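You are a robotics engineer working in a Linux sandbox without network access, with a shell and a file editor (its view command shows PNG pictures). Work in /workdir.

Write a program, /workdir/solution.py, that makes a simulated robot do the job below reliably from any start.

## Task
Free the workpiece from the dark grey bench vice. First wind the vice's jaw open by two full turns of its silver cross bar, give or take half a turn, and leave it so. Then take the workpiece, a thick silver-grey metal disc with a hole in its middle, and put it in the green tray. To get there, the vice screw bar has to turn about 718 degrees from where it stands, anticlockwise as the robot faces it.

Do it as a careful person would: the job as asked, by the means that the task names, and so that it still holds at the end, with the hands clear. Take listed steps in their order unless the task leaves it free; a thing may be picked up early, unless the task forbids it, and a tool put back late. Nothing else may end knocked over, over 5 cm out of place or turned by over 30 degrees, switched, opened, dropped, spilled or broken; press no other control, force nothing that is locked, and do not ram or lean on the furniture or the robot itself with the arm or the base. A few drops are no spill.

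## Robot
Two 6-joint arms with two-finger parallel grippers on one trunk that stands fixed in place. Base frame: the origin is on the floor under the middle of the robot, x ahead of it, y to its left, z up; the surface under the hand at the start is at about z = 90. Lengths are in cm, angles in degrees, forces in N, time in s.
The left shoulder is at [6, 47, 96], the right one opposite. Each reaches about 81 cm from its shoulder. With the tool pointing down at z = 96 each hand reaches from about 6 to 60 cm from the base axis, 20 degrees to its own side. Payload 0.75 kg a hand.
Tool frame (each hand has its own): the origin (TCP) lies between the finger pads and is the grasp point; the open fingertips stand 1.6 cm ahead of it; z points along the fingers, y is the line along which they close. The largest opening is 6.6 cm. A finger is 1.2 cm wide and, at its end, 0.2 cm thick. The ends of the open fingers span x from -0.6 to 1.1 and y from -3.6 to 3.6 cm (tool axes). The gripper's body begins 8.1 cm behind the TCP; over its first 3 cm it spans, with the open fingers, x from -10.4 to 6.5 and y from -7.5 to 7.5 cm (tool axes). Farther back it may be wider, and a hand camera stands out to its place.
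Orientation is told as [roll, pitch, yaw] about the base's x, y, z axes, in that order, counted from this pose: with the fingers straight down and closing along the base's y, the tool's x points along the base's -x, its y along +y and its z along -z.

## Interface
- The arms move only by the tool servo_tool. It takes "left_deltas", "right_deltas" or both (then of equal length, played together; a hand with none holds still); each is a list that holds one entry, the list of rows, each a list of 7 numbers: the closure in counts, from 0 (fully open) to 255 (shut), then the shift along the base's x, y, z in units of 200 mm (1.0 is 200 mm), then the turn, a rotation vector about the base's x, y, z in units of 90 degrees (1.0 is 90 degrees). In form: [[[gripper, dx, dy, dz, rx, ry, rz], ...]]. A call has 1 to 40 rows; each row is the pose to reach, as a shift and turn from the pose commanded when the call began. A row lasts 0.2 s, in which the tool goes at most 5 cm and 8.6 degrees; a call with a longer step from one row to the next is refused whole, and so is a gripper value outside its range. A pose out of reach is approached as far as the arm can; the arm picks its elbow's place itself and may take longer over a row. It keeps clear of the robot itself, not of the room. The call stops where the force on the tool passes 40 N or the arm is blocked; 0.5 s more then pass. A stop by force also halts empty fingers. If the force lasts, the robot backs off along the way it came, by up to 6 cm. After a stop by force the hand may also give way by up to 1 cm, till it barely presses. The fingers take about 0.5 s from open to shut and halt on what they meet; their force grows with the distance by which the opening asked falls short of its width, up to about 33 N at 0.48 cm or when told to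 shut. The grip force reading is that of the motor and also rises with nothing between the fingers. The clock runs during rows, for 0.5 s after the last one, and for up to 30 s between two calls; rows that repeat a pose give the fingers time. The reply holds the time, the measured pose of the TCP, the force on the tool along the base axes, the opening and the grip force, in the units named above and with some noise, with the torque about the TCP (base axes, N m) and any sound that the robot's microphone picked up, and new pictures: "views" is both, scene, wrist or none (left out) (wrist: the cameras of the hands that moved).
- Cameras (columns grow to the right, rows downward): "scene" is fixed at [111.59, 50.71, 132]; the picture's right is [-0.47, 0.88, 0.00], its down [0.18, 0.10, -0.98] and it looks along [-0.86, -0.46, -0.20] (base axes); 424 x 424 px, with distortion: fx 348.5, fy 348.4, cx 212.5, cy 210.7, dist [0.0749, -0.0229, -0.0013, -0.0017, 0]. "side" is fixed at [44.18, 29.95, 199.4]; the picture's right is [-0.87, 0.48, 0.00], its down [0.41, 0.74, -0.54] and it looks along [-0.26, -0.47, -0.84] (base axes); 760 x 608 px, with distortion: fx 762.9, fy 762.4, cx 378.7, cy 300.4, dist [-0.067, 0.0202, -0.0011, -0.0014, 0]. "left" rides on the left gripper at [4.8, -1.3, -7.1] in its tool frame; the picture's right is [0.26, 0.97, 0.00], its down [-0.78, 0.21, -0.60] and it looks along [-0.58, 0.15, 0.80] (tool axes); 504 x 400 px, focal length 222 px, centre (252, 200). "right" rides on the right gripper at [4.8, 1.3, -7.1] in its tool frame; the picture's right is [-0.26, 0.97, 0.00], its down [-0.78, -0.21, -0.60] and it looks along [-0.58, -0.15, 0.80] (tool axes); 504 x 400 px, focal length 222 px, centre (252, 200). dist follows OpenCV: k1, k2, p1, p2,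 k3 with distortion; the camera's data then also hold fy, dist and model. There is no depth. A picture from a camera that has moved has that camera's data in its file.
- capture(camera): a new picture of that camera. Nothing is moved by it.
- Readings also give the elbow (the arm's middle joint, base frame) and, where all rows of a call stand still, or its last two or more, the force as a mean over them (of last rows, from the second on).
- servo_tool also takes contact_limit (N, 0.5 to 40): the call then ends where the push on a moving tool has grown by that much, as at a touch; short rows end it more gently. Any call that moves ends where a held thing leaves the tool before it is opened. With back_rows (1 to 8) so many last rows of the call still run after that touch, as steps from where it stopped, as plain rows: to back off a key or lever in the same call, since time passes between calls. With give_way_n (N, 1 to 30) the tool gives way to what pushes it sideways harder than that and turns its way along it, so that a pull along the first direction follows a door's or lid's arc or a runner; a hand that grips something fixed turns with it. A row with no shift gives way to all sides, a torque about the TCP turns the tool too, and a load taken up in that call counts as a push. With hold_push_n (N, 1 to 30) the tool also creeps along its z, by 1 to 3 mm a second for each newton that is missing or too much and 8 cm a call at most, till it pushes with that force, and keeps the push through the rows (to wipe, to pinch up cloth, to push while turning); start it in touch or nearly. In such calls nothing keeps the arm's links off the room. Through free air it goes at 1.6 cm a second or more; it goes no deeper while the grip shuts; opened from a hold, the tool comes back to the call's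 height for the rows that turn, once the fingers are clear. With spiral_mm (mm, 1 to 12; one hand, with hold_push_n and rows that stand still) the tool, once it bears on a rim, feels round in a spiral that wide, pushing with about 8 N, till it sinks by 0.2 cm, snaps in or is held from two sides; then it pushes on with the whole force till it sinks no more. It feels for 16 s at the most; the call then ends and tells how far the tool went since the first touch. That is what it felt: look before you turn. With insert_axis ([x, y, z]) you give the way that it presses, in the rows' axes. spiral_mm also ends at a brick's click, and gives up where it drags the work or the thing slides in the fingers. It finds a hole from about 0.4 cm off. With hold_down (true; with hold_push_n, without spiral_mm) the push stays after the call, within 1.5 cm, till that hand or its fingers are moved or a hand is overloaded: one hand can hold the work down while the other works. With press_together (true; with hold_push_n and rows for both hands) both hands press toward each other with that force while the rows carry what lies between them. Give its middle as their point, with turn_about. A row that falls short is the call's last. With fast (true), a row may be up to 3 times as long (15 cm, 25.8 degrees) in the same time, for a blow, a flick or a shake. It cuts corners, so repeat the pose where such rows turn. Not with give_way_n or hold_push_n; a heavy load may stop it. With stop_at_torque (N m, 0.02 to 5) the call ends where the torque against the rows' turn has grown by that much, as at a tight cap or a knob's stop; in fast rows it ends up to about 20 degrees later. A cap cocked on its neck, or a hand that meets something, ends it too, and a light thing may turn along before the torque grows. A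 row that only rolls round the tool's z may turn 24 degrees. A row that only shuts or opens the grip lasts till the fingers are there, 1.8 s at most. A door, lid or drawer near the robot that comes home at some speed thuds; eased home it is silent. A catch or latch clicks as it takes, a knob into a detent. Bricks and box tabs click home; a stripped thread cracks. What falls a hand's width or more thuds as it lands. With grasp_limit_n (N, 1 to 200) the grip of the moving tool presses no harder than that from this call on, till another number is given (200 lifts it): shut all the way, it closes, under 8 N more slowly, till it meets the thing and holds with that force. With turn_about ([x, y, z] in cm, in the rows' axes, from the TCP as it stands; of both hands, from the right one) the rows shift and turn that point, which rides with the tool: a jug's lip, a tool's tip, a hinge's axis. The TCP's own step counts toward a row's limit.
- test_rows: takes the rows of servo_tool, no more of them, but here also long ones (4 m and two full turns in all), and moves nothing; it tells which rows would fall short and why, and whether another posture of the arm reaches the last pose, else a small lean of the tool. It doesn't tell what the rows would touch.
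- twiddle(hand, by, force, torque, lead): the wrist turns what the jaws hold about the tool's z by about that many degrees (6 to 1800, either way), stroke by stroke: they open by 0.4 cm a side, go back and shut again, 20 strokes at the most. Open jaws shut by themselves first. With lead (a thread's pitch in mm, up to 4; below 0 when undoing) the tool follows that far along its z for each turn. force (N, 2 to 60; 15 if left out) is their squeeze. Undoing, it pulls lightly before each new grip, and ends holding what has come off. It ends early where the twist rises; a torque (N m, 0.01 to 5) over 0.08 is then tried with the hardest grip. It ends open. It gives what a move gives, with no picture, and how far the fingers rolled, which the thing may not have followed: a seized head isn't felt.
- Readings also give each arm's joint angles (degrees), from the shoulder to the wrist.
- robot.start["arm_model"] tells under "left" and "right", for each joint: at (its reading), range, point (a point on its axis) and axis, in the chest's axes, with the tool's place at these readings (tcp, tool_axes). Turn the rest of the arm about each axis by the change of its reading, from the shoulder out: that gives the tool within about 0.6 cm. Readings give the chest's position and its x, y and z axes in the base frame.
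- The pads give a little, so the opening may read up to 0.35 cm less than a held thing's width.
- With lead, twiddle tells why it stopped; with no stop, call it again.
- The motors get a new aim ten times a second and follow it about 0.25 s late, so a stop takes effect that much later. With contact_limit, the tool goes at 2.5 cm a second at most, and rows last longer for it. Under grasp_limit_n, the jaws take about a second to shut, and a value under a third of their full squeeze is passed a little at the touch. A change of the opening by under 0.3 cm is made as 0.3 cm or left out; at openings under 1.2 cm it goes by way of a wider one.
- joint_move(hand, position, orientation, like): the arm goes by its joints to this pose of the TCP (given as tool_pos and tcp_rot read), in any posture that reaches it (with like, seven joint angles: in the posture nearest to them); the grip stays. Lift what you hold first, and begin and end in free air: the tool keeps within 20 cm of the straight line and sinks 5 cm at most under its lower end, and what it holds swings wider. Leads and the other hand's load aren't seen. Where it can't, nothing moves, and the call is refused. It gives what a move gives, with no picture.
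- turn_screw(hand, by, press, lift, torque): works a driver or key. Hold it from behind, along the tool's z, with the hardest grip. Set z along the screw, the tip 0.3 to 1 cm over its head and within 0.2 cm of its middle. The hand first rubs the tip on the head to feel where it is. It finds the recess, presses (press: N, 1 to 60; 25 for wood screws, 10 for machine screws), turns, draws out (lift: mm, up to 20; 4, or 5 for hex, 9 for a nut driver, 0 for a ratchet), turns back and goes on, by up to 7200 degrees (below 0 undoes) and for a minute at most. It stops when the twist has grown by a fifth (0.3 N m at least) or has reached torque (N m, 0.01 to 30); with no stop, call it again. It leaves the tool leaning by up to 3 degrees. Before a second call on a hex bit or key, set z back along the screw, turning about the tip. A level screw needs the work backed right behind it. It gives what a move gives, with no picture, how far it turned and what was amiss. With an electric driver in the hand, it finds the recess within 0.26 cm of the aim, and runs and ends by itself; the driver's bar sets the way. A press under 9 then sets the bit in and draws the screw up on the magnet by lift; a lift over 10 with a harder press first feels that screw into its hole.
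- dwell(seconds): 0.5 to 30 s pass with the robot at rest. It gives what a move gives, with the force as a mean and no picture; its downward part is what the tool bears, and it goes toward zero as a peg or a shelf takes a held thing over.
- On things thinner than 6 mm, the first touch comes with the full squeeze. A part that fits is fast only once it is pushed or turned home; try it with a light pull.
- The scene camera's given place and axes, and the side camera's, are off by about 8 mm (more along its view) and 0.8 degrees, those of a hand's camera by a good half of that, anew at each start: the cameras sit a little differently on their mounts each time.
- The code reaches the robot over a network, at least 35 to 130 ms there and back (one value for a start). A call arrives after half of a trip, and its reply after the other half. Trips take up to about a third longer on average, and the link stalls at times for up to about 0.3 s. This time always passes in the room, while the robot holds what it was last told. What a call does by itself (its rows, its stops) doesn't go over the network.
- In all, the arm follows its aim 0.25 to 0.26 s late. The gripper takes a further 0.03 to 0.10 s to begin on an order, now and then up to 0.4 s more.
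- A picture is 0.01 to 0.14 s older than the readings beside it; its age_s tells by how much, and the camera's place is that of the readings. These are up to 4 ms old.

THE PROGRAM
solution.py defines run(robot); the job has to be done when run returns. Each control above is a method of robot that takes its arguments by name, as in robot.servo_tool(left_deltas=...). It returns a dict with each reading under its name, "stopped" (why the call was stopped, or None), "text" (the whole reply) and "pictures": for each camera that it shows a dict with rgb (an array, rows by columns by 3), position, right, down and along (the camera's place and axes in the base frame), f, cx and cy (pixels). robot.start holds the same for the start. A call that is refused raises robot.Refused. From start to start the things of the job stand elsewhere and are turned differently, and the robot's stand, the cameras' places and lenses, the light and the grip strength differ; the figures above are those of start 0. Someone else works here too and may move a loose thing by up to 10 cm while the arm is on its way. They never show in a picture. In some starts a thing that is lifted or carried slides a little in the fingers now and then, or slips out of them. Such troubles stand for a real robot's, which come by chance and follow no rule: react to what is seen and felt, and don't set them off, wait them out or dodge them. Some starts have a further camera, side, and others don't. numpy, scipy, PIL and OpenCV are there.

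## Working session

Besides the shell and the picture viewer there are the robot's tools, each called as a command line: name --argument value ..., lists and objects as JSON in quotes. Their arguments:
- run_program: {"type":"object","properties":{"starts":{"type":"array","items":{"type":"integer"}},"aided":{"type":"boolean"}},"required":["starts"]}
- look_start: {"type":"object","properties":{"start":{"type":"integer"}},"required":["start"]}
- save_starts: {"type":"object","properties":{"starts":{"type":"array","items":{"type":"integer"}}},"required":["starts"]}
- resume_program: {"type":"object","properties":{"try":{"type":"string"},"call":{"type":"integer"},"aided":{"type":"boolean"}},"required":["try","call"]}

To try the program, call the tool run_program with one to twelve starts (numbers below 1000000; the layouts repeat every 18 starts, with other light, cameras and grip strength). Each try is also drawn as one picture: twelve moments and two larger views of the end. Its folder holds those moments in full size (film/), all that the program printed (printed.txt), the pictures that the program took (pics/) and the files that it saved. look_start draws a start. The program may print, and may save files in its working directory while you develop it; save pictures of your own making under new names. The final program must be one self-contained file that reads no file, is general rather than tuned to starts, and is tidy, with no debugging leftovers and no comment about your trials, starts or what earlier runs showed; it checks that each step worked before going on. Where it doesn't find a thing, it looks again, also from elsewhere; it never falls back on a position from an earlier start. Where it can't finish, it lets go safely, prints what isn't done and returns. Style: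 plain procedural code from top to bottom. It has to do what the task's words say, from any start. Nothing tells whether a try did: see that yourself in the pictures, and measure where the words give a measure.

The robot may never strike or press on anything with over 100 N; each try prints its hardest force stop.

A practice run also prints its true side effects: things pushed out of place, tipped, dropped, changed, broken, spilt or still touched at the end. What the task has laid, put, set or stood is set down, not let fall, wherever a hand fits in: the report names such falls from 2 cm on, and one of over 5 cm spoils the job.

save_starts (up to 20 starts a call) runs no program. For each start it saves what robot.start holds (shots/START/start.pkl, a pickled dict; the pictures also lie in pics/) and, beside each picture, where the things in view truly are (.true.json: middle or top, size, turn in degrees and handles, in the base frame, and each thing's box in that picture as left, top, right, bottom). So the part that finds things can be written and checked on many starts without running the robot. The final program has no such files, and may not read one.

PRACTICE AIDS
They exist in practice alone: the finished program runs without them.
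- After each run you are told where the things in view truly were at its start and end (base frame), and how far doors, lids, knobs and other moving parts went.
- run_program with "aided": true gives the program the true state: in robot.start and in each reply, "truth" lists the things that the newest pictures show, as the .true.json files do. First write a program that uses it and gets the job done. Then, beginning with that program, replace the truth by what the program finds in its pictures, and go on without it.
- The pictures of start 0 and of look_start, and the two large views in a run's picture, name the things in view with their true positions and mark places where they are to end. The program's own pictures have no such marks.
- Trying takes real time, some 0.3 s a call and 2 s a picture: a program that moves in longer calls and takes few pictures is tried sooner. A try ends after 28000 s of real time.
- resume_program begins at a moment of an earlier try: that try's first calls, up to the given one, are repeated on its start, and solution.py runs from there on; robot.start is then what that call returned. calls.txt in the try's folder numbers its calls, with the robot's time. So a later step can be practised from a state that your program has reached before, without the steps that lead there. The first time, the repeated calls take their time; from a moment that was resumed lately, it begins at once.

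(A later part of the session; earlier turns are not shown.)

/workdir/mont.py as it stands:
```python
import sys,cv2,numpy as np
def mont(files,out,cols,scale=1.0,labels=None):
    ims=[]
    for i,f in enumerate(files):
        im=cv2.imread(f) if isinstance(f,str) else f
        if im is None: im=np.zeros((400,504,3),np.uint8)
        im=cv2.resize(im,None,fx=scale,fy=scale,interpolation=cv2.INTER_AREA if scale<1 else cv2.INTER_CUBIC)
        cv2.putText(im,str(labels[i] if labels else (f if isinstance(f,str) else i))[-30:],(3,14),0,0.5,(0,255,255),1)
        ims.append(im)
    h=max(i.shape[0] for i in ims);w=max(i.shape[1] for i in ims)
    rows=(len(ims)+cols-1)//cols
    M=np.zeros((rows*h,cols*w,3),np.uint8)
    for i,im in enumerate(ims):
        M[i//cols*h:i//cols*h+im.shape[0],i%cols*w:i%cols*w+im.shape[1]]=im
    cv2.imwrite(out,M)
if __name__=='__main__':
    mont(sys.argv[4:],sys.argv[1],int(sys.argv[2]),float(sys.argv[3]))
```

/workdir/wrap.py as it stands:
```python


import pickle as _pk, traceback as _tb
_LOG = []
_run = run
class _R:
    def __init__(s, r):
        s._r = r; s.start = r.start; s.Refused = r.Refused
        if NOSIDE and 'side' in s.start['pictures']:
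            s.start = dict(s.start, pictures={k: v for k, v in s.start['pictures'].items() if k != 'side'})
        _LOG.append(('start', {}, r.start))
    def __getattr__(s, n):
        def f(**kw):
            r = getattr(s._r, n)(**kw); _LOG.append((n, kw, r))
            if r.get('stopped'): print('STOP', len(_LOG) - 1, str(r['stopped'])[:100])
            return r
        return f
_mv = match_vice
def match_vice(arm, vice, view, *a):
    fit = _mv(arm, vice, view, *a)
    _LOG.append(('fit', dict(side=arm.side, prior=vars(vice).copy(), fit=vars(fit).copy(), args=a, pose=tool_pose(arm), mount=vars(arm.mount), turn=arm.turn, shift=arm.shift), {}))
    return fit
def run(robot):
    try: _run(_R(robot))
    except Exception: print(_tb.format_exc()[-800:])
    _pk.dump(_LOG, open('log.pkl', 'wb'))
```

```bash
cd /workdir && ls && cat mk.sh && wc -l src/*.py && cat src/p1.py
```

```text
D.pkl
D2.pkl
D3.pkl
__pycache__
ana.py
ba.py
ba2.py
ba3.py
crop.py
dev.py
exp1.py
exp2.py
exp3.py
exp4.py
fits.pkl
kin.py
lib.py
mk.sh
mont.py
pics
rect.py
runs
shots
solution.py
src
start0
summ.py
t1.py
t10.py
t11.py
t12.py
t13.py
t2.py
t3.py
t4.py
t5.py
t6.py
t7.py
t8.py
t9.py
tools.py
v
vis.py
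wrap.py
#!/bin/bash
cd /workdir
cat src/p*.py > solution.py
if [ "$1" != final ]; then echo "NOSIDE=${1:-False}" >> solution.py; cat wrap.py >> solution.py; fi
python3 -m py_compile solution.py && wc -l solution.py
  346 src/p1.py
   55 src/p2.py
  166 src/p3.py
   87 src/p4.py
  185 src/p5.py
   13 src/p9.py
  852 total
"""Wind a bench vice open by two turns, take the disc out of it and set it down in the green tray.

The arms' readings are too coarse for this work, so each hand matches a model of the vice to the
edges in its own pictures and corrects its readings by that. Lengths are in cm, angles in radians.
The vice's axes: x along the screw toward the cross bar, y along the jaws, z up; their origin lies
on the bench under the face of the fixed jaw.
"""
import warnings
from types import SimpleNamespace

import cv2
import numpy as np
from scipy import ndimage
from scipy.spatial import ConvexHull
from scipy.spatial.transform import Rotation

DEG = np.pi / 180
UP = np.array([0.0, 0.0, 1.0])
TOOL_DOWN = np.diag([-1.0, 1.0, -1.0])
BENCH_HEIGHT = 90.0
WANTED_TURN = 720 * DEG

FIXED, JAW, BAR = range(3)      # the parts of the vice that move together
SCREW_HEIGHT = 5.8
SCREW_LEAD = 0.6 / (360 * DEG)
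BAR_FROM_JAW = 7.56
SLIDE_HEIGHT = 8.6
JAW_HEIGHT = 12.4
DISC_RADIUS, DISC_HEIGHT = 2.25, 1.2
TRAY_LENGTH, TRAY_WIDTH, TRAY_HEIGHT = 14.0, 10.0, 1.6


# ---------------------------------------------------------------- geometry

def rot(vector):
    return Rotation.from_rotvec(vector).as_matrix()


def rotvec(matrix):
    return Rotation.from_matrix(matrix).as_rotvec()


def unit(vector):
    return vector / (np.linalg.norm(vector, axis=-1, keepdims=True) + 1e-9)


def changed(record, **fields):
    return SimpleNamespace(**{**vars(record), **fields})


def placement(origin, axes=np.eye(3), gap=0.0, bar=0.0):
    """Where a model stands; for the vice also the gap of its jaws and the angle of its bar."""
    return SimpleNamespace(o=np.array(origin, float), R=axes, gap=gap, bar=bar)


def moved(place, step, pivot):
    """The placement after a step: turn about the pivot (3), shift (3), gap, bar."""
    turn = rot(step[:3])
    return placement(pivot + turn @ (place.o - pivot) + step[3:6], turn @ place.R,
                     place.gap + step[6], place.bar + step[7])


def step_between(first, second, pivot):
    turn = second.R @ first.R.T
    return np.r_[rotvec(turn), second.o - pivot - turn @ (first.o - pivot),
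                 second.gap - first.gap, second.bar - first.bar]


def freedom(turn, shift, gap=0.0, bar=0.0):
    """How far each number of a step may be expected to go."""
    return np.r_[np.ones(3) * turn, np.ones(3) * shift, gap, bar] + 1e-5


# ---------------------------------------------------------------- models

def solid(points, part=FIXED, crease=25 * DEG):
    """The convex body around the points, with its faces and edges."""
    points = np.asarray(points, float)
    hull = ConvexHull(points)
    planes, face = np.unique(hull.equations.round(5), axis=0, return_inverse=True)
    face = face.ravel()
    edges = np.array([(corners[k - 1], corners[k - 2], face[i], face[near[k]])
                      for i, (corners, near) in enumerate(zip(hull.simplices, hull.neighbors))
                      for k in range(3) if near[k] > i and face[i] != face[near[k]]])
    sharp = (planes[edges[:, 2], :3] * planes[edges[:, 3], :3]).sum(1) < np.cos(crease)
    return SimpleNamespace(planes=planes, starts=points[edges[:, 0]], ends=points[edges[:, 1]],
                           faces=edges[:, 2:], sharp=sharp, part=part)


def wire(points):
    """A line through the points that hides nothing."""
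    count = len(points) - 1
    return SimpleNamespace(planes=np.array([[0.0, 0, 0, 1]]), starts=points[:-1], ends=points[1:],
                           faces=np.zeros((count, 2), int), sharp=np.ones(count, bool), part=FIXED)


def prism(profile, half_width):
    return [(x, side * half_width, z) for x, z in profile for side in (-1, 1)]


def box(x0, x1, half_width, z0, z1):
    return prism([(x, z) for x in (x0, x1) for z in (z0, z1)], half_width)


def lathe(axis, centre, profile, count=24):
    """Points of a round body; the profile lists (place along the axis, radius)."""
    angles = np.arange(count) * 2 * np.pi / count
    rings = [np.c_[np.full(count, at), r * np.cos(angles), r * np.sin(angles)] for at, r in profile]
    return np.roll(np.vstack(rings), axis, 1) + centre


def vice_model():
    foot = [lathe(2, (x, y, 0), [(0, 1.93), (1.15, 1.93)], 16) for x in (-10.01, -1.15) for y in (-6.53, 6.53)]
    knob = np.array([(-0.89, 0.51), (-0.41, 0.75), (0, 0.85), (0.41, 0.75), (0.72, 0.46), (0.84, 0.14)])
    knobs = [solid(lathe(1, (BAR_FROM_JAW, side * 7.56, SCREW_HEIGHT), knob * (side, 1), 16), BAR, 80 * DEG)
             for side in (-1, 1)]
    return [
        solid(np.vstack(foot)),
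        solid(box(-11.48, -1.08, 3.88, 1.15, 8.92)),                                        # body
        solid(box(-10.86, -6.66, 2.76, 8.92, 9.4)),                                         # anvil
        solid(prism([(-5.71, 8.92), (-2.97, 12.11), (-2.46, 12.11), (-2.46, 8.92)], 3.68)),  # neck
        solid(box(-2.46, -0.71, 6.86, 9.3, 12.18)),                                         # jaws and plates
        solid(box(-0.71, 0, 7.06, 9.2, 12.38)),
        solid(box(0, 0.71, 7.06, 9.2, 12.38), JAW),
        solid(box(0.71, 2.46, 6.86, 9.3, 12.18), JAW),
        solid(box(-9, 0.74, 2.35, 3.51, SLIDE_HEIGHT), JAW),                                # slide
        solid(prism([(0.74, 2.98), (0.74, 11.73), (3.49, 11.93), (5.57, 8.54), (5.57, 2.96)], 3.69), JAW),
        solid(lathe(0, (0, 0, SCREW_HEIGHT), [(5.57, 1.51), (8.72, 1.51)]), JAW),           # hub
        solid(lathe(1, (BAR_FROM_JAW, 0, SCREW_HEIGHT), [(-7.56, 0.51), (7.56, 0.51)]), BAR),
    ] + knobs


def finger_model(opening):
    """The outline of both fingertips, in the tool's axes."""
    tip = np.array([(1.23, 1.29, -1.14), (0.66, 0.05, 1.66), (-0.32, 0, 1.54), (-1.25, 0.26, -1.14)])
    return [wire((tip + (0, opening / 2, 0)) * (1, side, 1)) for side in (-1, 1)]


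def disc_model():
    """The rim of the disc's top, of its counterbore and of its hole."""
    rings = [lathe(2, (0, 0, 0), [ring], 32) for ring in ((DISC_HEIGHT, DISC_RADIUS), (DISC_HEIGHT, 1.05), (0.85, 0.6))]
    return [wire(np.vstack([ring, ring[:1]])) for ring in rings]


VICE, DISC = vice_model(), disc_model()


# ---------------------------------------------------------------- pictures

def make_view(picture, axes=None, origin=None):
    """A picture with its camera, its colour slopes and the mask of the pixels that may be used."""
    if axes is None:
        u, _, v = np.linalg.svd(np.c_[picture["right"], picture["down"], picture["along"]])
        axes, origin = u @ v, np.array(picture["position"], float)
    image = cv2.GaussianBlur(picture["rgb"].astype(np.float32), (0, 0), 1)
    level = 8 * (cv2.GaussianBlur(image, (0, 0), 4) + 20)
    slopes = [cv2.Sobel(image, -1, k, 1 - k) / level for k in (1, 0)]
    free = np.zeros(image.shape[:2], np.float32)
    free[3:-3, 3:-3] = 1
    return SimpleNamespace(R=axes, o=origin, f=picture["f"], centre=np.array([picture["cx"], picture["cy"]]) - 0.5,
                           dist=picture.get("dist", (0, 0)), image=image, free=free, vice=None,
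                           slopes=[2.5 * s - 1.5 * s.mean(2, keepdims=True) for s in slopes])


def project(view, points):
    local = (points - view.o) @ view.R
    flat = local[..., :2] / np.maximum(local[..., 2:], 0.5)
    r2 = np.minimum((flat * flat).sum(-1, keepdims=True), 1)
    return flat * (1 + view.dist[0] * r2 + view.dist[1] * r2 * r2) * view.f + view.centre


def sample(image, pixels):
    pixels = pixels.astype(np.float32)
    return cv2.remap(image, pixels[..., 0], pixels[..., 1], cv2.INTER_LINEAR)


def mask_out(view, pixels, margin):
    hull = [cv2.convexHull(np.clip(pixels, -5000, 5000).astype(np.int32))]
    cv2.fillPoly(view.free, hull, 0)
    cv2.polylines(view.free, hull, True, 0, 2 * margin)


def part_frame(part, place):
    axes, origin = place.R, place.o
    if part != FIXED:
        origin = origin + axes[:, 0] * place.gap
    if part == BAR:
        turn = rot([place.bar, 0, 0])
        axes, origin = axes @ turn, origin + axes @ (UP - turn @ UP) * SCREW_HEIGHT
    return axes, origin


def face_planes(body, place):
    axes, origin = part_frame(body.part, place)
    normals = body.planes[:, :3] @ axes.T
    return np.c_[normals, body.planes[:, 3] - normals @ origin]


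def in_sight(model, place, view, points):
    """Which points lie in front of the camera with no body of the model in between."""
    rays = points - view.o
    seen = rays @ view.R[:, 2] > 1
    for body in model:
        planes = face_planes(body, place)
        rate = rays @ planes[:, :3].T + 1e-9
        crossing = -(planes[:, :3] @ view.o + planes[:, 3] + 0.01) / rate
        seen &= np.where(rate < 0, crossing, 0).max(1) >= np.where(rate > 0, crossing, 1).min(1)
    return seen


def outline(model, place, view, spacing=4):
    """Points on the model's visible edges, the edges' directions there and their parts."""
    points, directions, parts = [np.zeros((0, 3))], [np.zeros((0, 3))], []
    for body in model:
        planes = face_planes(body, place)
        front = (planes[:, :3] @ view.o + planes[:, 3] > 0)[body.faces]
        shown = (front[:, 0] != front[:, 1]) | (front[:, 0] & body.sharp)
        if not shown.any():
            continue
        axes, origin = part_frame(body.part, place)
        starts, ends = body.starts[shown] @ axes.T + origin, body.ends[shown] @ axes.T + origin
        lengths = np.minimum(np.linalg.norm(project(view, starts) - project(view, ends), axis=1), 500) / spacing
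        total = np.cumsum(lengths)
        marks = np.arange(0.5, total[-1])
        edge = np.searchsorted(total, marks)
        spans = (ends - starts)[edge]
        points.append(ends[edge] - spans * ((total[edge] - marks) / lengths[edge])[:, None])
        directions.append(unit(spans))
        parts += [body.part] * len(marks)
    points, directions, parts = np.vstack(points), np.vstack(directions), np.array(parts, int)
    seen = in_sight(model, place, view, points) if view.vice is None else in_sight(VICE, view.vice, view, points)
    return points[seen], directions[seen], parts[seen]


def edge_normals(view, points, directions):
    pixels = project(view, points)
    along = unit(project(view, points + 0.05 * directions) - pixels)
    return pixels, along[..., ::-1] * (-1, 1)


# ---------------------------------------------------------------- matching models to pictures

def edge_peaks(view, pixels, normals, reach):
    """Offset and strength (0 to 1) of the picture's edges along each normal."""
    steps = np.arange(-reach - 1, reach + 2)
    lines = pixels[:, None] + steps[:, None] * normals[:, None]
    along = normals[:, ::-1] * (1, -1)
    sx, sy = (sum(sample(slope, lines + side * along[:, None]) for side in (-1.5, 0, 1.5)) / 3 for slope in view.slopes)
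    across, askew = (np.sqrt(((sx * d[:, :1, None] + sy * d[:, 1:, None]) ** 2).mean(2)) for d in (normals, along))
    before, here, after = across[:, :-2], across[:, 1:-1], across[:, 2:]
    is_peak = (here > before) & (here >= after) & (sample(view.free, lines[:, 1:-1]) > 0.99)
    offsets = steps[1:-1] + np.clip((before - after) / (2 * np.minimum(before - 2 * here + after, -1e-9)), -0.5, 0.5)
    return offsets, is_peak * here ** 2 / (here ** 2 + 0.02 ** 2 + 9 * askew[:, 1:-1] ** 2)


def refine(model, place, expected, spread, pivot, view, widths=(4, 2.5, 1.5, 1, 1)):
    """Draw the model's outline onto the nearest edges. The result tells what share of it found one."""
    for width in widths:
        points, directions, parts = outline(model, place, view)
        pixels, normals = edge_normals(view, points, directions)
        usable = sample(view.free, pixels[:, None])[:, 0] > 0.99 if len(points) else np.zeros(0, bool)
        if usable.sum() < 15:
            return changed(place, match=0.0, bar_match=0.0, merit=-np.inf)
        points, parts, pixels, normals = points[usable], parts[usable], pixels[usable], normals[usable]
        offsets, strengths = edge_peaks(view, pixels, normals, int(3 * width) + 1)
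        screw = place.R[:, 0]
        motions = [np.cross(axis, points - pivot) for axis in np.eye(3)] + list(np.eye(3)) + [
            (parts != FIXED)[:, None] * screw,
            (parts == BAR)[:, None] * np.cross(screw, points - place.o - place.R[:, 2] * SCREW_HEIGHT)]
        jacobian = np.stack([((project(view, points + 1e-3 * m) - pixels) * normals).sum(1) * 1e3 for m in motions], 1)
        strayed, step = step_between(expected, place, pivot), np.zeros(8)
        for _ in range(4):
            weights = strengths * np.exp(-0.5 * ((offsets - (jacobian @ step)[:, None]) / width) ** 2)
            total = weights.sum(1)
            weighted = jacobian.T * total / (total + 0.25) / (8 * width ** 2)
            step = np.linalg.solve(weighted @ jacobian + np.diag(spread ** -2.0),
                                   weighted @ ((weights * offsets).sum(1) / (total + 1e-9)) - strayed / spread ** 2)
        place = moved(place, step, pivot)
    hits = (strengths * np.exp(-0.5 * ((offsets - (jacobian @ step)[:, None]) / 1.3) ** 2)).max(1)
    surprise = (((strayed + step) / spread) ** 2).sum()
    return changed(place, match=hits.mean(), bar_match=hits[parts == BAR].sum() / ((parts == BAR).sum() + 5),
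                   merit=(hits - 0.15).sum() - surprise)


def edge_maps(view, blur):
    """For twelve directions: how near each pixel is to an edge of that direction, less the clutter around it."""
    sx, sy = view.slopes
    xx, xy, yy = (sx * sx).mean(2), (sx * sy).mean(2), (sy * sy).mean(2)
    maps = []
    for angle in np.arange(12) * np.pi / 12:
        c, s = np.cos(angle), np.sin(angle)
        across = c * c * xx + 2 * c * s * xy + s * s * yy
        edges = (across / (across + 0.025 ** 2 + 12 * (xx + yy - across)) * view.free).astype(np.float32)
        near = cv2.dilate(cv2.GaussianBlur(edges, (0, 0), 1), np.ones((blur, blur)))
        near = cv2.GaussianBlur(near, (0, 0), blur / 3)
        maps.append((near - 0.7 * cv2.GaussianBlur(near, (0, 0), 3 * blur + 4)) * view.free)
    return np.pad(np.array(maps), ((0, 0), (1, 1), (1, 1)))


def votes(maps, pixels, normals):
    direction = np.round(np.arctan2(normals[..., 1], normals[..., 0]) / np.pi * 12).astype(int) % 12
    column = np.clip(pixels[..., 0] + 1.5, 0, maps.shape[2] - 1).astype(int)
    row = np.clip(pixels[..., 1] + 1.5, 0, maps.shape[1] - 1).astype(int)
    return maps[direction, row, column].sum(-1)


def likely_places(model, place, view, maps, reach, count):
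    """The placements, up to the angle reach off as the camera sees it, whose outlines lie best on edges."""
    points, directions, _ = outline(model, place, view, 7)
    if len(points) < 10:
        return []
    sight = points.mean(0) - view.o
    across = unit(np.cross(sight, view.R[:, 1]))
    marks = np.arange(-reach, reach, 3 / view.f)
    swings = np.array([a * across + b * np.cross(unit(sight), across)
                       for a in marks for b in marks if np.hypot(a, b) <= reach])
    turns, found = rot(swings).transpose(0, 2, 1), []
    for roll in np.array([-6, -3, 0, 3, 6]) * DEG:
        for stretch in (-0.1, -0.05, 0, 0.05, 0.1):
            turn = rot(unit(sight) * roll)
            rays = (points - view.o) @ turn.T + sight * stretch
            _, normals = edge_normals(view, rays + view.o, directions @ turn.T)
            score = votes(maps, project(view, rays @ turns + view.o), normals) * (1 + stretch)
            found += [(score[k], swings[k], roll, stretch) for k in np.argsort(-score)[:6]]
    places, taken = [], []
    for _, swing, roll, stretch in sorted(found, key=lambda entry: -entry[0]):
        key = np.r_[swing * view.f / 5, roll / 0.09, stretch / 0.09]
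        if len(places) < count and all(np.linalg.norm(key - other) > 1 for other in taken):
            taken.append(key)
            rolled = moved(place, np.r_[unit(sight) * roll, sight * stretch, 0, 0], view.o)
            places.append(moved(rolled, np.r_[swing, np.zeros(5)], view.o))
    return places


def locate(model, expected, spread, pivot, view, reach, count=5):
    """The best match of the model near the expected placement."""
    starts = [expected] + likely_places(model, expected, view, edge_maps(view, 3), reach, count)
    return max((refine(model, start, expected, spread, pivot, view) for start in starts), key=lambda fit: fit.merit)


def camera_mount(picture, position, axes, opening):
    """Axes and place of a hand's camera in the tool's axes, as its picture of the fingertips tells them."""
    view = make_view(picture)
    view.R, view.o = axes.T @ view.R, axes.T @ (view.o - position)
    fit = locate(finger_model(opening), placement(np.zeros(3)), freedom(0.4 * DEG, 0.5), view.o, view, 9 * DEG, 8)
    return SimpleNamespace(R=fit.R.T @ view.R, o=fit.R.T @ (view.o - fit.o), match=fit.match)
```

```bash
cd /workdir && cat src/p2.py src/p3.py
```

```text
def hand_view(picture, position, axes, mount, opening):
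    """The view of a hand's camera with the tool at this pose; the fingers are masked out."""
    view = make_view(picture, axes @ mount.R, position + axes @ mount.o)
    for finger in finger_model(opening):
        outer, tip_a, tip_b, inner = project(view, position + np.vstack([finger.starts, finger.ends[-1]]) @ axes.T)
        mask_out(view, np.array([tip_a, tip_b, tip_a + 800 * unit(outer - tip_a), tip_b + 800 * unit(inner - tip_b)]), 5)
    return view


def tints(view):
    """Log ratios of green and of blue to red, freed of the picture's colour cast."""
    levels = np.log(cv2.GaussianBlur(view.image, (0, 0), 1.5) + 8)
    ratios = levels[..., 1:] - levels[..., :1]
    return (ratios - np.median(ratios, (0, 1))).transpose(2, 0, 1)


def vice_paint(view):
    green, blue = tints(view)
    return np.exp(-0.5 * (((blue - 0.24) / 0.06) ** 2 + ((green - 0.62 * blue) / 0.03) ** 2)) * view.free


def tray_paint(view):
    green, blue = tints(view)
    return np.clip((green - 0.6 * np.maximum(blue, 0) - 0.08) / 0.08, 0, 1) * view.free


SEARCH_STEP = 1.5
SEARCH_GRID = np.stack(np.meshgrid(np.arange(8, 68, SEARCH_STEP), np.arange(-52, 53, SEARCH_STEP),
                                   [BENCH_HEIGHT], indexing="ij"), -1)[:, :, 0]
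SEARCH_YAWS = np.arange(0, 360, 10) * DEG


def vice_votes(view):
    """How well the vice would fit the view at each heading and place of the search grid, in standard scores."""
    score = np.zeros((len(SEARCH_YAWS),) + SEARCH_GRID.shape[:2])
    paint = np.pad(cv2.GaussianBlur(vice_paint(view), (0, 0), 3), 1)
    maps = {}
    for i, j in np.ndindex(*(np.array(score.shape[1:]) // 10)):
        patch = np.s_[10 * i:10 * i + 10, 10 * j:10 * j + 10]
        origins = SEARCH_GRID[patch].reshape(-1, 1, 3)
        middle = origins.mean((0, 1))
        if sample(paint, project(view, origins + UP * SLIDE_HEIGHT)).max() < 0.2:
            continue
        scale = view.f / np.linalg.norm(middle + UP * SLIDE_HEIGHT - view.o)
        blur = int(np.clip(scale * SEARCH_STEP / 2, 1, 4)) * 2 + 1
        if blur not in maps:
            maps[blur] = edge_maps(view, blur) + 0.6 * paint
        for k, yaw in enumerate(SEARCH_YAWS):
            points, directions, _ = outline(VICE, placement(middle, rot(UP * yaw), 2 * DISC_RADIUS), view, 1.2 * scale)
            _, normals = edge_normals(view, points, directions)
            total = votes(maps[blur], project(view, points - middle + origins), normals)
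            score[k][patch] = total.reshape(10, 10) / np.sqrt(len(points) + 1)
    return score


# ---------------------------------------------------------------- moving the arms

def make_arm(robot, side):
    """An arm's state. turn and shift correct its readings; mount is its camera's pose on the tool."""
    start = robot.start
    shoulder = np.array(start["chest position"]) + start["arm_model"][side]["point"][1] @ np.array(start["chest axes"])
    arm = SimpleNamespace(robot=robot, side=side, reply=start, shoulder=shoulder, closure=0,
                          turn=np.eye(3), shift=np.zeros(3))
    arm.mount = camera_mount(start["pictures"][side], *tool_pose(arm), reading(arm, "grip_width"))
    return arm


def reading(arm, name):
    return np.array(arm.reply[f"{arm.side}_{name}"], float)


def tool_pose(arm):
    axes = Rotation.from_euler("xyz", reading(arm, "tcp_rot"), degrees=True).as_matrix() @ TOOL_DOWN
    return reading(arm, "tool_pos") + arm.shift, arm.turn @ axes


def servo(arm, shift=np.zeros(3), turn=np.zeros(3), rest=0, **options):
    """Shift and turn the commanded pose, then rest for some rows. False if the robot stopped short."""
    count = int(np.clip(np.ceil(max(np.linalg.norm(shift) / 2.5, np.linalg.norm(turn) / (7 * DEG))), 1, 40 - rest))
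    shares = np.r_[np.arange(1, count + 1) / count, np.ones(rest)]
    rows = [[arm.closure] + (share * np.r_[shift / 20, turn / (90 * DEG)]).tolist() for share in shares]
    arm.reply = arm.robot.servo_tool(**{f"{arm.side}_deltas": [rows]}, **options)
    return not arm.reply["stopped"]


def move(arm, position, axes, stride=60.0, tolerance=0.8):
    """Steer the tool along a straight line, making up for the joints' give after each stride."""
    start = tool_pose(arm)[0]
    count = int(np.linalg.norm(position - start) / stride) + 1
    for share in np.r_[np.arange(1, count + 1) / count, 1, 1]:
        at, facing = tool_pose(arm)
        turn = arm.turn.T @ rotvec(axes @ facing.T)
        if np.linalg.norm(position - at) < tolerance and np.linalg.norm(turn) < 3 * DEG:
            break
        if not servo(arm, start + share * (position - start) - at, turn):
            return False
    return True


def swing(arm, position, axes, wrist_pitch):
    """Go to a pose in free air by the joints, with the wrist bent to the given side."""
    reach = position - arm.shoulder
    with warnings.catch_warnings():
        warnings.simplefilter("ignore")
        angles = Rotation.from_matrix(arm.turn.T @ axes @ TOOL_DOWN).as_euler("xyz", degrees=True)
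    like = [-float(np.arctan2(reach[1], reach[0]) / DEG), 10, 0, 100, 0, wrist_pitch, 0]
    arm.reply = arm.robot.joint_move(hand=arm.side, position=(position - arm.shift).tolist(),
                                     orientation=angles.tolist(), like=like)


def rest_position(arm):
    return arm.shoulder + (24, 0, 21)


def grip(arm, closure):
    arm.closure = closure
    servo(arm, rest=3)


# ---------------------------------------------------------------- looking at the vice

def take_view(arm):
    picture = arm.robot.capture(camera=arm.side)["pictures"][arm.side]
    position, axes = tool_pose(arm)
    opening = reading(arm, "grip_width")
    if arm.mount.match < 0.85 and arm.closure == 0:
        fresh = camera_mount(picture, position - arm.shift, arm.turn.T @ axes, opening)
        arm.mount = max(arm.mount, fresh, key=lambda mount: mount.match)
    view = hand_view(picture, position, axes, arm.mount, opening)
    if arm.closure:
        held = lathe(2, (FINGER_MIDDLE, 0, 0), [(0.3, DISC_RADIUS + 0.3), (2.2, DISC_RADIUS + 0.3)])
        mask_out(view, project(view, position + held @ axes.T), 3)
    return view


def match_vice(arm, vice, view, doubt, gap_doubt, bar_range):
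    """Where the view shows the vice. Its bar may stand at any angle of bar_range."""
    pivot = tool_pose(arm)[0]
    spread = freedom(doubt * 2 * DEG, doubt * 0.6, gap_doubt, 10 * DEG)
    fit = locate(VICE, vice, spread, pivot, view, doubt * 5 * DEG)
    for bar in np.arange(*bar_range, 10 * DEG):
        if abs(bar - fit.bar) > 12 * DEG:
            other = refine(VICE, changed(fit, bar=bar), changed(vice, bar=bar), spread, pivot, view, (4, 2, 1))
            if other.merit > fit.merit + 3 and other.bar_match > fit.bar_match:
                fit = refine(VICE, other, changed(vice, bar=other.bar), spread, pivot, view)
    return fit


def align(arm, vice, fit, view):
    """Correct the arm's readings, and the view's camera, so that the vice is seen where it stands."""
    turn = vice.R @ fit.R.T
    position = tool_pose(arm)[0]
    arm.shift = arm.shift + vice.o + turn @ (position - fit.o) - position
    arm.turn = turn @ arm.turn
    view.R, view.o = turn @ view.R, vice.o + turn @ (view.o - fit.o)
    vice.gap, vice.bar = fit.gap, fit.bar


def look(arm, vice, doubt=1.0, gap_doubt=0.0, bar_range=(0, 0)):
    """Take a picture and align the arm by it. Gives the view, or None if it doesn't show the vice clearly."""
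    view = take_view(arm)
    for widened in (doubt, doubt + 1.5):
        fit = match_vice(arm, vice, view, widened, gap_doubt, bar_range)
        if fit.match > 0.42 and fit.merit > 70:
            align(arm, vice, fit, view)
            return view
    return None


def over_vice(vice, x, y, z, lean=0.0):
    """A pose with the fingers down and closing along the jaws; lean tips the hand away from the bar."""
    return vice.o + vice.R @ (x, y, z), vice.R @ rot([0, -lean, 0]) @ np.diag([1.0, -1, -1])


def overview_pose(vice):
    return over_vice(vice, 8, 0, 24)


def find_vice(robot, arms):
    """Search the fixed cameras' pictures, then make sure from above with the nearer hand."""
    def spread_out(score):
        return ndimage.maximum_filter(score, (1, 5, 5)) + 0.2 * score

    def best_guess():
        k, i, j = np.unravel_index(score.argmax(), score.shape)
        return placement(SEARCH_GRID[i, j], rot(UP * SEARCH_YAWS[k]), 2 * DISC_RADIUS)

    score = sum(spread_out(vice_votes(make_view(picture)))
                for name, picture in robot.start["pictures"].items() if name not in ("left", "right"))
    for _ in range(6):
        visited = best_guess()
        arm = min(arms, key=lambda a: np.linalg.norm(a.shoulder - visited.o))
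        move(arm, *overview_pose(visited), tolerance=2)
        view = take_view(arm)
        score = score + spread_out(vice_votes(view))
        fit = match_vice(arm, best_guess(), view, 2.5, 0.3, (-90 * DEG, 90 * DEG))
        if fit.match > 0.45:
            position = tool_pose(arm)[0]
            level = rot(UP * np.arctan2(fit.R[1, 0], fit.R[0, 0]))
            vice = placement(position + level @ fit.R.T @ (fit.o - position), level)
            align(arm, vice, fit, view)
            if measure_gap(arm, vice, (vice.bar - 90 * DEG, vice.bar + 90 * DEG)):
                return vice, arm
        move(arm, rest_position(arm), TOOL_DOWN, tolerance=2)
        arm.turn, arm.shift = np.eye(3), np.zeros(3)
        score[:, np.linalg.norm(SEARCH_GRID - visited.o, axis=2) < 8] -= 4
    raise RuntimeError("the vice was not found")


def measure_gap(arm, vice, bar_range=(0, 0)):
    """Set the vice's gap from two views from above. False if they don't show the vice."""
    gaps = []
    for pose in (overview_pose(vice), over_vice(vice, 4, 0, 21)):
        move(arm, *pose)
        if look(arm, vice, 1.5, 0.5, bar_range):
            gaps.append(vice.gap)
    if gaps:
        vice.gap = np.mean(gaps)
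    return bool(gaps)
```

```bash
cd /workdir && cat src/p4.py src/p5.py src/p9.py
```

```text
# ---------------------------------------------------------------- winding

FINGER_MIDDLE = 0.17            # of the fingertips, along the tool's x
FINGER_REACH = 1.6              # from the TCP to the fingertips
STAND_OFF, THRESHOLD, ENGAGED = 5.5, 3.6, 0.55    # of the TCP from the bar
ROLL_LIMIT = 125 * DEG          # beyond it the hand's camera would swing under the hand
ENTRY_ANGLE, TOUCH_ANGLE = 63 * DEG, 22 * DEG    # from the fingers' line to the bar


def fork_pose(vice, back, roll, rise=0.0, dip=0.0):
    """A pose facing the hub, with the open fingers to both sides of the screw's axis."""
    axes = vice.R @ rot([0, -dip, 0]) @ rot([roll, 0, 0]) @ np.array([[0, 0, -1], [0, -1, 0], [-1.0, 0, 0]])
    centre = vice.o + vice.R @ (vice.gap + BAR_FROM_JAW + back, 0, SCREW_HEIGHT + rise)
    return centre - FINGER_MIDDLE * axes[:, 0], axes


def fork_roll(arm, vice):
    down = vice.R.T @ tool_pose(arm)[1][:, 0]
    return np.arctan2(down[1], -down[2])


def watch_bar(arm, vice, expected=None, doubt=1.0):
    """Align the arm and follow the bar, which should by now have come to the expected angle."""
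    before = vice.bar
    vice.bar = before if expected is None else expected
    vice.gap += SCREW_LEAD * (vice.bar - before)
    assumed = vice.bar
    view = look(arm, vice, doubt, 0.0, (min(before, assumed) - 30 * DEG, max(before, assumed) + 31 * DEG))
    vice.gap += SCREW_LEAD * (vice.bar - assumed)
    return view is not None


def settle(arm, vice, back, roll):
    """Bring the fork to a place on the screw's axis, till a picture shows it there."""
    for _ in range(4):
        if not move(arm, *fork_pose(vice, back, roll), stride=1.2, tolerance=0.25):
            return False
        seen = watch_bar(arm, vice)
        miss = vice.R.T @ (tool_pose(arm)[0] - fork_pose(vice, back, roll)[0])
        if seen and abs(miss[0]) < 0.4 and np.hypot(miss[1], miss[2]) < 0.6:
            return True
    return False


def stroke(arm, vice, wanted):
    """Put the open fingers astride the hub, roll the bar on by up to half a turn toward wanted, and draw back."""
    sense = np.sign(wanted - vice.bar)
    entry = (sense * vice.bar - ENTRY_ANGLE + ROLL_LIMIT) % np.pi - ROLL_LIMIT
    half_turns = sense * vice.bar - ENTRY_ANGLE - entry
    end = min(ROLL_LIMIT, sense * wanted - half_turns - TOUCH_ANGLE)
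    start = fork_roll(arm, vice)
    for roll in np.linspace(start, sense * entry, int(abs(sense * entry - start) / (130 * DEG)) + 2)[1:]:
        move(arm, *fork_pose(vice, STAND_OFF, roll))
        watch_bar(arm, vice, doubt=1.5)
    if settle(arm, vice, THRESHOLD, sense * entry) and settle(arm, vice, ENGAGED, sense * entry):
        for roll in np.linspace(entry, end, int((end - entry) / (70 * DEG)) + 2)[1:]:
            went = move(arm, *fork_pose(vice, ENGAGED, sense * roll), tolerance=0.5)
            pushed_to = half_turns + sense * fork_roll(arm, vice) + TOUCH_ANGLE
            watch_bar(arm, vice, sense * max(sense * vice.bar, pushed_to))
            if not went or half_turns + roll + TOUCH_ANGLE - sense * vice.bar > 30 * DEG:
                break
        servo(arm, turn=arm.turn.T @ tool_pose(arm)[1][:, 2] * sense * 30 * DEG)
    move(arm, *fork_pose(vice, STAND_OFF, fork_roll(arm, vice), rise=0.5), stride=1.2)
    watch_bar(arm, vice)


def wind(arm, vice, angle):
    """Turn the bar on by the angle, then take the arm away. Gives the angle that it was seen to turn."""
    high = fork_pose(vice, 9, 0, 14, 10 * DEG)
    swing(arm, *high, wrist_pitch=-60)
    turned = 0.0
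    for rise, dip in ((4, 10), (6, 25), (1, 0)):
        move(arm, *fork_pose(vice, 9, 0, rise, dip * DEG))
        if watch_bar(arm, vice, doubt=2.5):
            first = vice.bar
            for _ in range(10):
                stroke(arm, vice, first + angle)
                turned = vice.bar - first
                if abs(angle - turned) < 20 * DEG:
                    break
            move(arm, *fork_pose(vice, STAND_OFF + 2, 0, rise=2), tolerance=1.5)
            break
    move(arm, *high, tolerance=2)
    swing(arm, rest_position(arm), TOOL_DOWN, wrist_pitch=100)
    return turned


# ---------------------------------------------------------------- the disc and the tray

LEAN = 9 * DEG
CARRY_HEIGHT = JAW_HEIGHT + 1.8     # of the fingertips over the bench
TRAY_FLOOR = 0.4


def ground_grid(view, height, reach, step):
    """Points of a level plane around the spot that the camera looks down on."""
    middle = view.o[:2] + view.R[:2, 2] * 8
    marks = np.arange(-reach, reach, step)
    return np.stack(np.meshgrid(middle[0] + marks, middle[1] + marks, [height], indexing="ij"), -1)[:, :, 0]


def surface_heights(vice, points):
    """The height of the vice's top, or else of the bench, over each point."""
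    heights = np.full(len(points), vice.o[2])
    for body in VICE:
        planes = face_planes(body, vice)
        limits = -(points[:, :2] @ planes[:, :2].T + planes[:, 3]) / (planes[:, 2] + 1e-6)
        upward = planes[:, 2] + 1e-6 > 0
        top = limits[:, upward].min(1)
        heights = np.where(top > limits[:, ~upward].max(1), np.maximum(heights, top), heights)
    return heights


def find_disc(view, vice):
    """The disc, wherever the view shows it lying on the vice, the bench or the tray; or None."""
    view = changed(view, vice=vice)
    spots = ground_grid(view, 0, 22, 0.25)
    shape, spots = spots.shape[:2], spots.reshape(-1, 3)
    spots[:, 2] = surface_heights(vice, spots)
    marks, directions = (np.vstack([ends[::2] for ends in group]) for group in zip(
        *[(ring.starts, ring.ends - ring.starts) for ring in DISC]))
    pixels, normals = edge_normals(view, spots[:, None] + marks, directions)
    score = votes(edge_maps(view, 3), pixels, normals) * in_sight(VICE, vice, view, spots + UP * DISC_HEIGHT)
    peaks = np.flatnonzero(score == ndimage.maximum_filter(score.reshape(shape), 5).ravel())
    fits = [match_disc(view, vice, placement(spots[k]), tilt=8 * DEG) for k in peaks[np.argsort(-score[peaks])[:12]]]
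    return max(filter(None, fits), key=lambda fit: fit.match, default=None)


def match_disc(view, vice, disc, tilt=2 * DEG):
    """The disc near the place where it is expected, or None."""
    fit = refine(DISC, disc, disc, freedom(tilt, np.array([0.6, 0.6, 0.25])), disc.o, changed(view, vice=vice))
    return fit if fit.match > 0.55 and unit(view.o - fit.o) @ fit.R[:, 2] > 0.6 else None


def find_tray(view, vice):
    """The tray: the rectangle of its size that covers the most green and the least else; or None."""
    step = 1 / 3
    spots = ground_grid(view, vice.o[2] + 0.75 * TRAY_HEIGHT, 30, step)
    pixels = project(view, spots)
    evidence = 2 * sample(tray_paint(view), pixels) - sample(view.free, pixels)
    evidence *= in_sight(VICE, vice, view, spots.reshape(-1, 3)).reshape(evidence.shape)
    x, y = np.mgrid[-27:28, -27:28] * step
    best = None
    for yaw in np.arange(0, 180, 5) * DEG:
        inside = ((abs(x * np.cos(yaw) + y * np.sin(yaw)) < TRAY_LENGTH / 2)
                  & (abs(y * np.cos(yaw) - x * np.sin(yaw)) < TRAY_WIDTH / 2))
        share = cv2.filter2D(evidence, -1, inside / inside.sum(), borderType=cv2.BORDER_CONSTANT)
        if share.max() > (best.share if best else 0.12):
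            middle = spots[np.unravel_index(share.argmax(), share.shape)]
            best = changed(placement((*middle[:2], vice.o[2]), rot(UP * yaw)), share=share.max())
    return best


def in_tray(disc, tray):
    x, y, z = tray.R.T @ (disc.o - tray.o)
    return (abs(x) < TRAY_LENGTH / 2 - DISC_RADIUS and abs(y) < TRAY_WIDTH / 2 - DISC_RADIUS and z < TRAY_HEIGHT
            and disc.R[2, 2] > np.cos(20 * DEG))


def tips_pose(tips, axes):
    """The tool's pose with the middle of its fingertips at this point."""
    return tips - axes @ (FINGER_MIDDLE, 0, FINGER_REACH), axes


def fingertips(arm):
    position, axes = tool_pose(arm)
    return position + axes @ (FINGER_MIDDLE, 0, FINGER_REACH)


def holds_disc(arm):
    return abs(reading(arm, "grip_width") - (2 * DISC_RADIUS - 0.15)) < 0.5


def carry_point(vice, point):
    return np.r_[point[:2], vice.o[2] + CARRY_HEIGHT]


def pick_up(arm, vice, disc):
    """Take the disc by its rim and lift it clear of the jaws. False if it isn't in the fingers then."""
    axes = over_vice(vice, 0, 0, 0, LEAN)[1]
    for height, stride, tolerance in ((5.5, 60, 0.5), (2.0, 1.2, 0.25), (0.3, 0.8, 0.12)):
        for _ in range(3):
            move(arm, *tips_pose(disc.o + UP * height, axes), stride, tolerance)
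            view = look(arm, vice)
            disc = view and (match_disc(view, vice, disc) or find_disc(view, vice))
            if not disc:
                break
            miss = fingertips(arm) - disc.o - UP * height
            if np.linalg.norm(miss[:2]) < 0.2 + 2 * tolerance and abs(miss[2]) < 0.05 + tolerance:
                break
        if not disc:
            break
    if disc:
        grip(arm, 255)
        if not holds_disc(arm):
            grip(arm, 0)
    move(arm, *tips_pose(carry_point(vice, fingertips(arm) - 0.7 * vice.R[:, 0]), axes), stride=1.2)
    return holds_disc(arm)


def lower_till_touch(arm, spot):
    """Feel down to the spot: the tool has touched when it stays behind its steps."""
    behind = 0.0
    for _ in range(14):
        before = fingertips(arm)
        went = servo(arm, np.r_[0.5 * (spot - before)[:2], -0.35])
        behind = max(0.0, behind + 0.3 - (before - fingertips(arm))[2])
        if not went or not holds_disc(arm):
            return
        if behind > 0.6 and fingertips(arm)[2] < spot[2] + 1.2:
            servo(arm, UP * behind)
            return


def search(arm, vice, finder, lookouts):
    """Look for a thing from one place over the bench after another, till the finder sees it."""
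    for x, y in lookouts:
        move(arm, *over_vice(vice, x, y, 20, LEAN), tolerance=2)
        thing = finder(look(arm, vice) or take_view(arm), vice)
        if thing:
            return thing
    return None


def resting_spot(vice, tray):
    """The middle of the tray's floor, a little to the side away from the vice."""
    return tray.o + UP * TRAY_FLOOR + 0.7 * unit(tray.o - (vice.o - 6 * vice.R[:, 0]))


def set_down(arm, vice, tray):
    """Carry the disc over the tray and lower it till it lies there. False if the disc or the tray is lost."""
    axes = over_vice(vice, 0, 0, 0, LEAN)[1]
    for height in (CARRY_HEIGHT, 7.0, 2.0):
        for _ in range(4):
            spot = resting_spot(vice, tray)
            if np.linalg.norm((spot - fingertips(arm))[:2]) > 3:
                move(arm, *tips_pose(np.r_[spot[:2], fingertips(arm)[2]], axes), stride=6)
            move(arm, *tips_pose(spot + UP * height, axes), stride=3, tolerance=0.5)
            if not holds_disc(arm):
                return False
            view = (height == CARRY_HEIGHT and look(arm, vice)) or take_view(arm)
            seen = find_tray(view, vice)
            if not seen:
                return False
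            shifted, tray = np.linalg.norm(seen.o - tray.o), seen
            if shifted < 1.5:
                break
    lower_till_touch(arm, resting_spot(vice, tray))
    return holds_disc(arm)


def rise(arm, vice):
    move(arm, *tips_pose(carry_point(vice, fingertips(arm)), tool_pose(arm)[1]), stride=2.5)


def move_disc(arm, vice):
    over_jaws, around = [(5, 0)], [(-16, 0), (-22, 12), (-22, -12), (-4, 14), (-4, -14), (-28, 0)]
    for attempt in range(5):
        tray = search(arm, vice, find_tray, around)
        disc = search(arm, vice, find_disc, over_jaws + around if attempt == 0 else around[:1] + over_jaws + around[1:])
        print('tray', tray and (vice.R.T@(tray.o-vice.o)).round(1), 'disc', disc and ((vice.R.T@(disc.o-vice.o)).round(1), round(disc.match,2), disc.R[:,2].round(2)))
        if not (tray and disc):
            raise RuntimeError("lost")
        if in_tray(disc, tray):
            return
        if pick_up(arm, vice, disc):
            print('set down', set_down(arm, vice, tray))
        else: print('pick failed')
        grip(arm, 0)
        rise(arm, vice)


def run(robot):
    arms = [make_arm(robot, side) for side in ("left", "right")]
    vice, picker = find_vice(robot, arms)
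    first_gap = vice.gap
    winder = max(arms, key=lambda arm: unit(arm.shoulder - vice.o) @ vice.R[:, 0])
    move(picker, rest_position(picker), TOOL_DOWN, tolerance=2)
    turned = wind(winder, vice, WANTED_TURN)
    measure_gap(picker, vice)
    print('gap', round(first_gap,2), round(vice.gap-first_gap,2), round(turned/DEG))
    move_disc(picker, vice)
    move(picker, rest_position(picker), TOOL_DOWN, tolerance=2)
```

```bash
cd /workdir && cat wrap.py ana.py dev.py
```

```text
import pickle as _pk, traceback as _tb
_LOG = []
_run = run
class _R:
    def __init__(s, r):
        s._r = r; s.start = r.start; s.Refused = r.Refused
        if NOSIDE and 'side' in s.start['pictures']:
            s.start = dict(s.start, pictures={k: v for k, v in s.start['pictures'].items() if k != 'side'})
        _LOG.append(('start', {}, r.start))
    def __getattr__(s, n):
        def f(**kw):
            r = getattr(s._r, n)(**kw); _LOG.append((n, kw, r))
            if r.get('stopped'): print('STOP', len(_LOG) - 1, str(r['stopped'])[:100])
            return r
        return f
_mv = match_vice
def match_vice(arm, vice, view, *a):
    fit = _mv(arm, vice, view, *a)
    _LOG.append(('fit', dict(side=arm.side, prior=vars(vice).copy(), fit=vars(fit).copy(), args=a, pose=tool_pose(arm), mount=vars(arm.mount), turn=arm.turn, shift=arm.shift), {}))
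    return fit
def run(robot):
    try: _run(_R(robot))
    except Exception: print(_tb.format_exc()[-800:])
    _pk.dump(_LOG, open('log.pkl', 'wb'))
from dev import *
def load(run):
    if not run.startswith('runs'): run=sorted(glob.glob('runs/*_start'+run))[-1]
    return pickle.load(open(run+'/log.pkl','rb'))
def NS(d): return SimpleNamespace(**d)
def fits(L):
    out=[];now=None
    for i,(n,kw,r) in enumerate(L):
        for t in r.get('truth',[]):
            if t['name']=='vice screw bar': now=t['now']-2700
        if n=='capture': pic=r['pictures'][kw['camera']]
        if n in('servo_tool','start','joint_move'): last=r
        if n=='fit': out.append((i,NS(kw),pic,last,now))
    return out
def view_of(k,pic,last): return hand_view(pic,*k.pose,NS(k.mount),last[k.side+'_grip_width'])
def table(L):
    for j,(i,k,pic,last,now) in enumerate(fits(L)):
        f,p=NS(k.fit),NS(k.prior);d=step_between(p,f,k.pose[0]);loc=f.R.T@(k.pose[0]-f.o)-[f.gap+BAR_FROM_JAW,0,SCREW_HEIGHT];x=f.R.T@k.pose[1][:,0]
        print(f'{j:3d} {i:4d} {k.side[0]} m{f.match:.2f} b{f.bar_match:.2f} M{f.merit:4.0f} dR{(p.R.T@d[:3]/DEG).round(1)} dt{(p.R.T@d[3:6]).round(1)} gap{f.gap:.2f} bar{f.bar/DEG:5.0f} exp{p.bar/DEG:5.0f} true{now or 0:5.0f} tcp{loc.round(1)} roll{np.arctan2(x[1],-x[2])/DEG:5.0f}')
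def show(L,idx,cols=4,scale=.9):
    F=fits(L);mont([draw(view_of(*F[j][1:4]),[(VICE,NS(F[j][1].fit))],1) for j in idx],'v/a.png',cols,scale,idx)
def calls(L,a,b):
    for i in range(a,min(b,len(L))):
        n,kw,r=L[i]
        if n=='servo_tool':
            h='left' if 'left_deltas' in kw else 'right';row=np.array(kw[h+'_deltas'][0][-1]);d=row[1:4]*20;AX=np.array([[-.7071,.7071,0],[-.7071,-.7071,0],[0,0,1]])
            p=np.array(r[h+'_tool_pos']);p0=np.array([x for x in L[:i] if x[0] in('start','servo_tool','joint_move')][-1][2][h+'_tool_pos'])
            print(i,h[0],int(row[0]),'cmd',AX@d,(AX@row[4:]*90).round(0),'got',AX@(p-p0),'z',p[2],'F',(AX@r[h+'_contact_force']).round(0),'T',(AX@r[h+'_ft_torque']).round(1),'w',r[h+'_grip_width'],(r['stopped'] or '')[:40])
        else: print(i,n)
if __name__=='__main__':
    L=load(sys.argv[1])
    if len(sys.argv)==2: table(L)
    elif sys.argv[2]=='c': calls(L,int(sys.argv[3]),int(sys.argv[4]))
    else: show(L,list(eval(sys.argv[2])),*map(eval,sys.argv[3:]))
import glob,pickle,json,time,sys
exec(''.join(open(f).read() for f in sorted(glob.glob('/workdir/src/p*.py'))))
warnings.filterwarnings('ignore')
from mont import mont
np.set_printoptions(precision=2,suppress=True,linewidth=200)
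def rpose(r,h): return np.array(r[h+'_tool_pos'],float),Rotation.from_euler('xyz',r[h+'_tcp_rot'],degrees=True).as_matrix()@TOOL_DOWN
def truth_place(things):
    from rect import vframe
    o,R=vframe(things);b=[x for x in things if x['name']=='vice screw bar'][0]
    return placement(o,R,b['now']/600,np.radians(b['now']-2700))
def draw(view,items,scale=1.5,gamma=.7):
    im=(255*(view.image[...,::-1]/255.)**gamma*(.6+.4*view.free[...,None])).astype(np.uint8);im=cv2.resize(im,None,fx=scale,fy=scale,interpolation=cv2.INTER_CUBIC)
    for (model,place),col in zip(items,[(0,0,255),(0,255,0),(255,255,0)]):
        P,_,_=outline(model,place,view,3)
        for x,y in (project(view,P)+.5)*scale:
            if 0<=x<im.shape[1]-1 and 0<=y<im.shape[0]-1: im[int(y):int(y)+2,int(x):int(x)+2]=col
    return im
```

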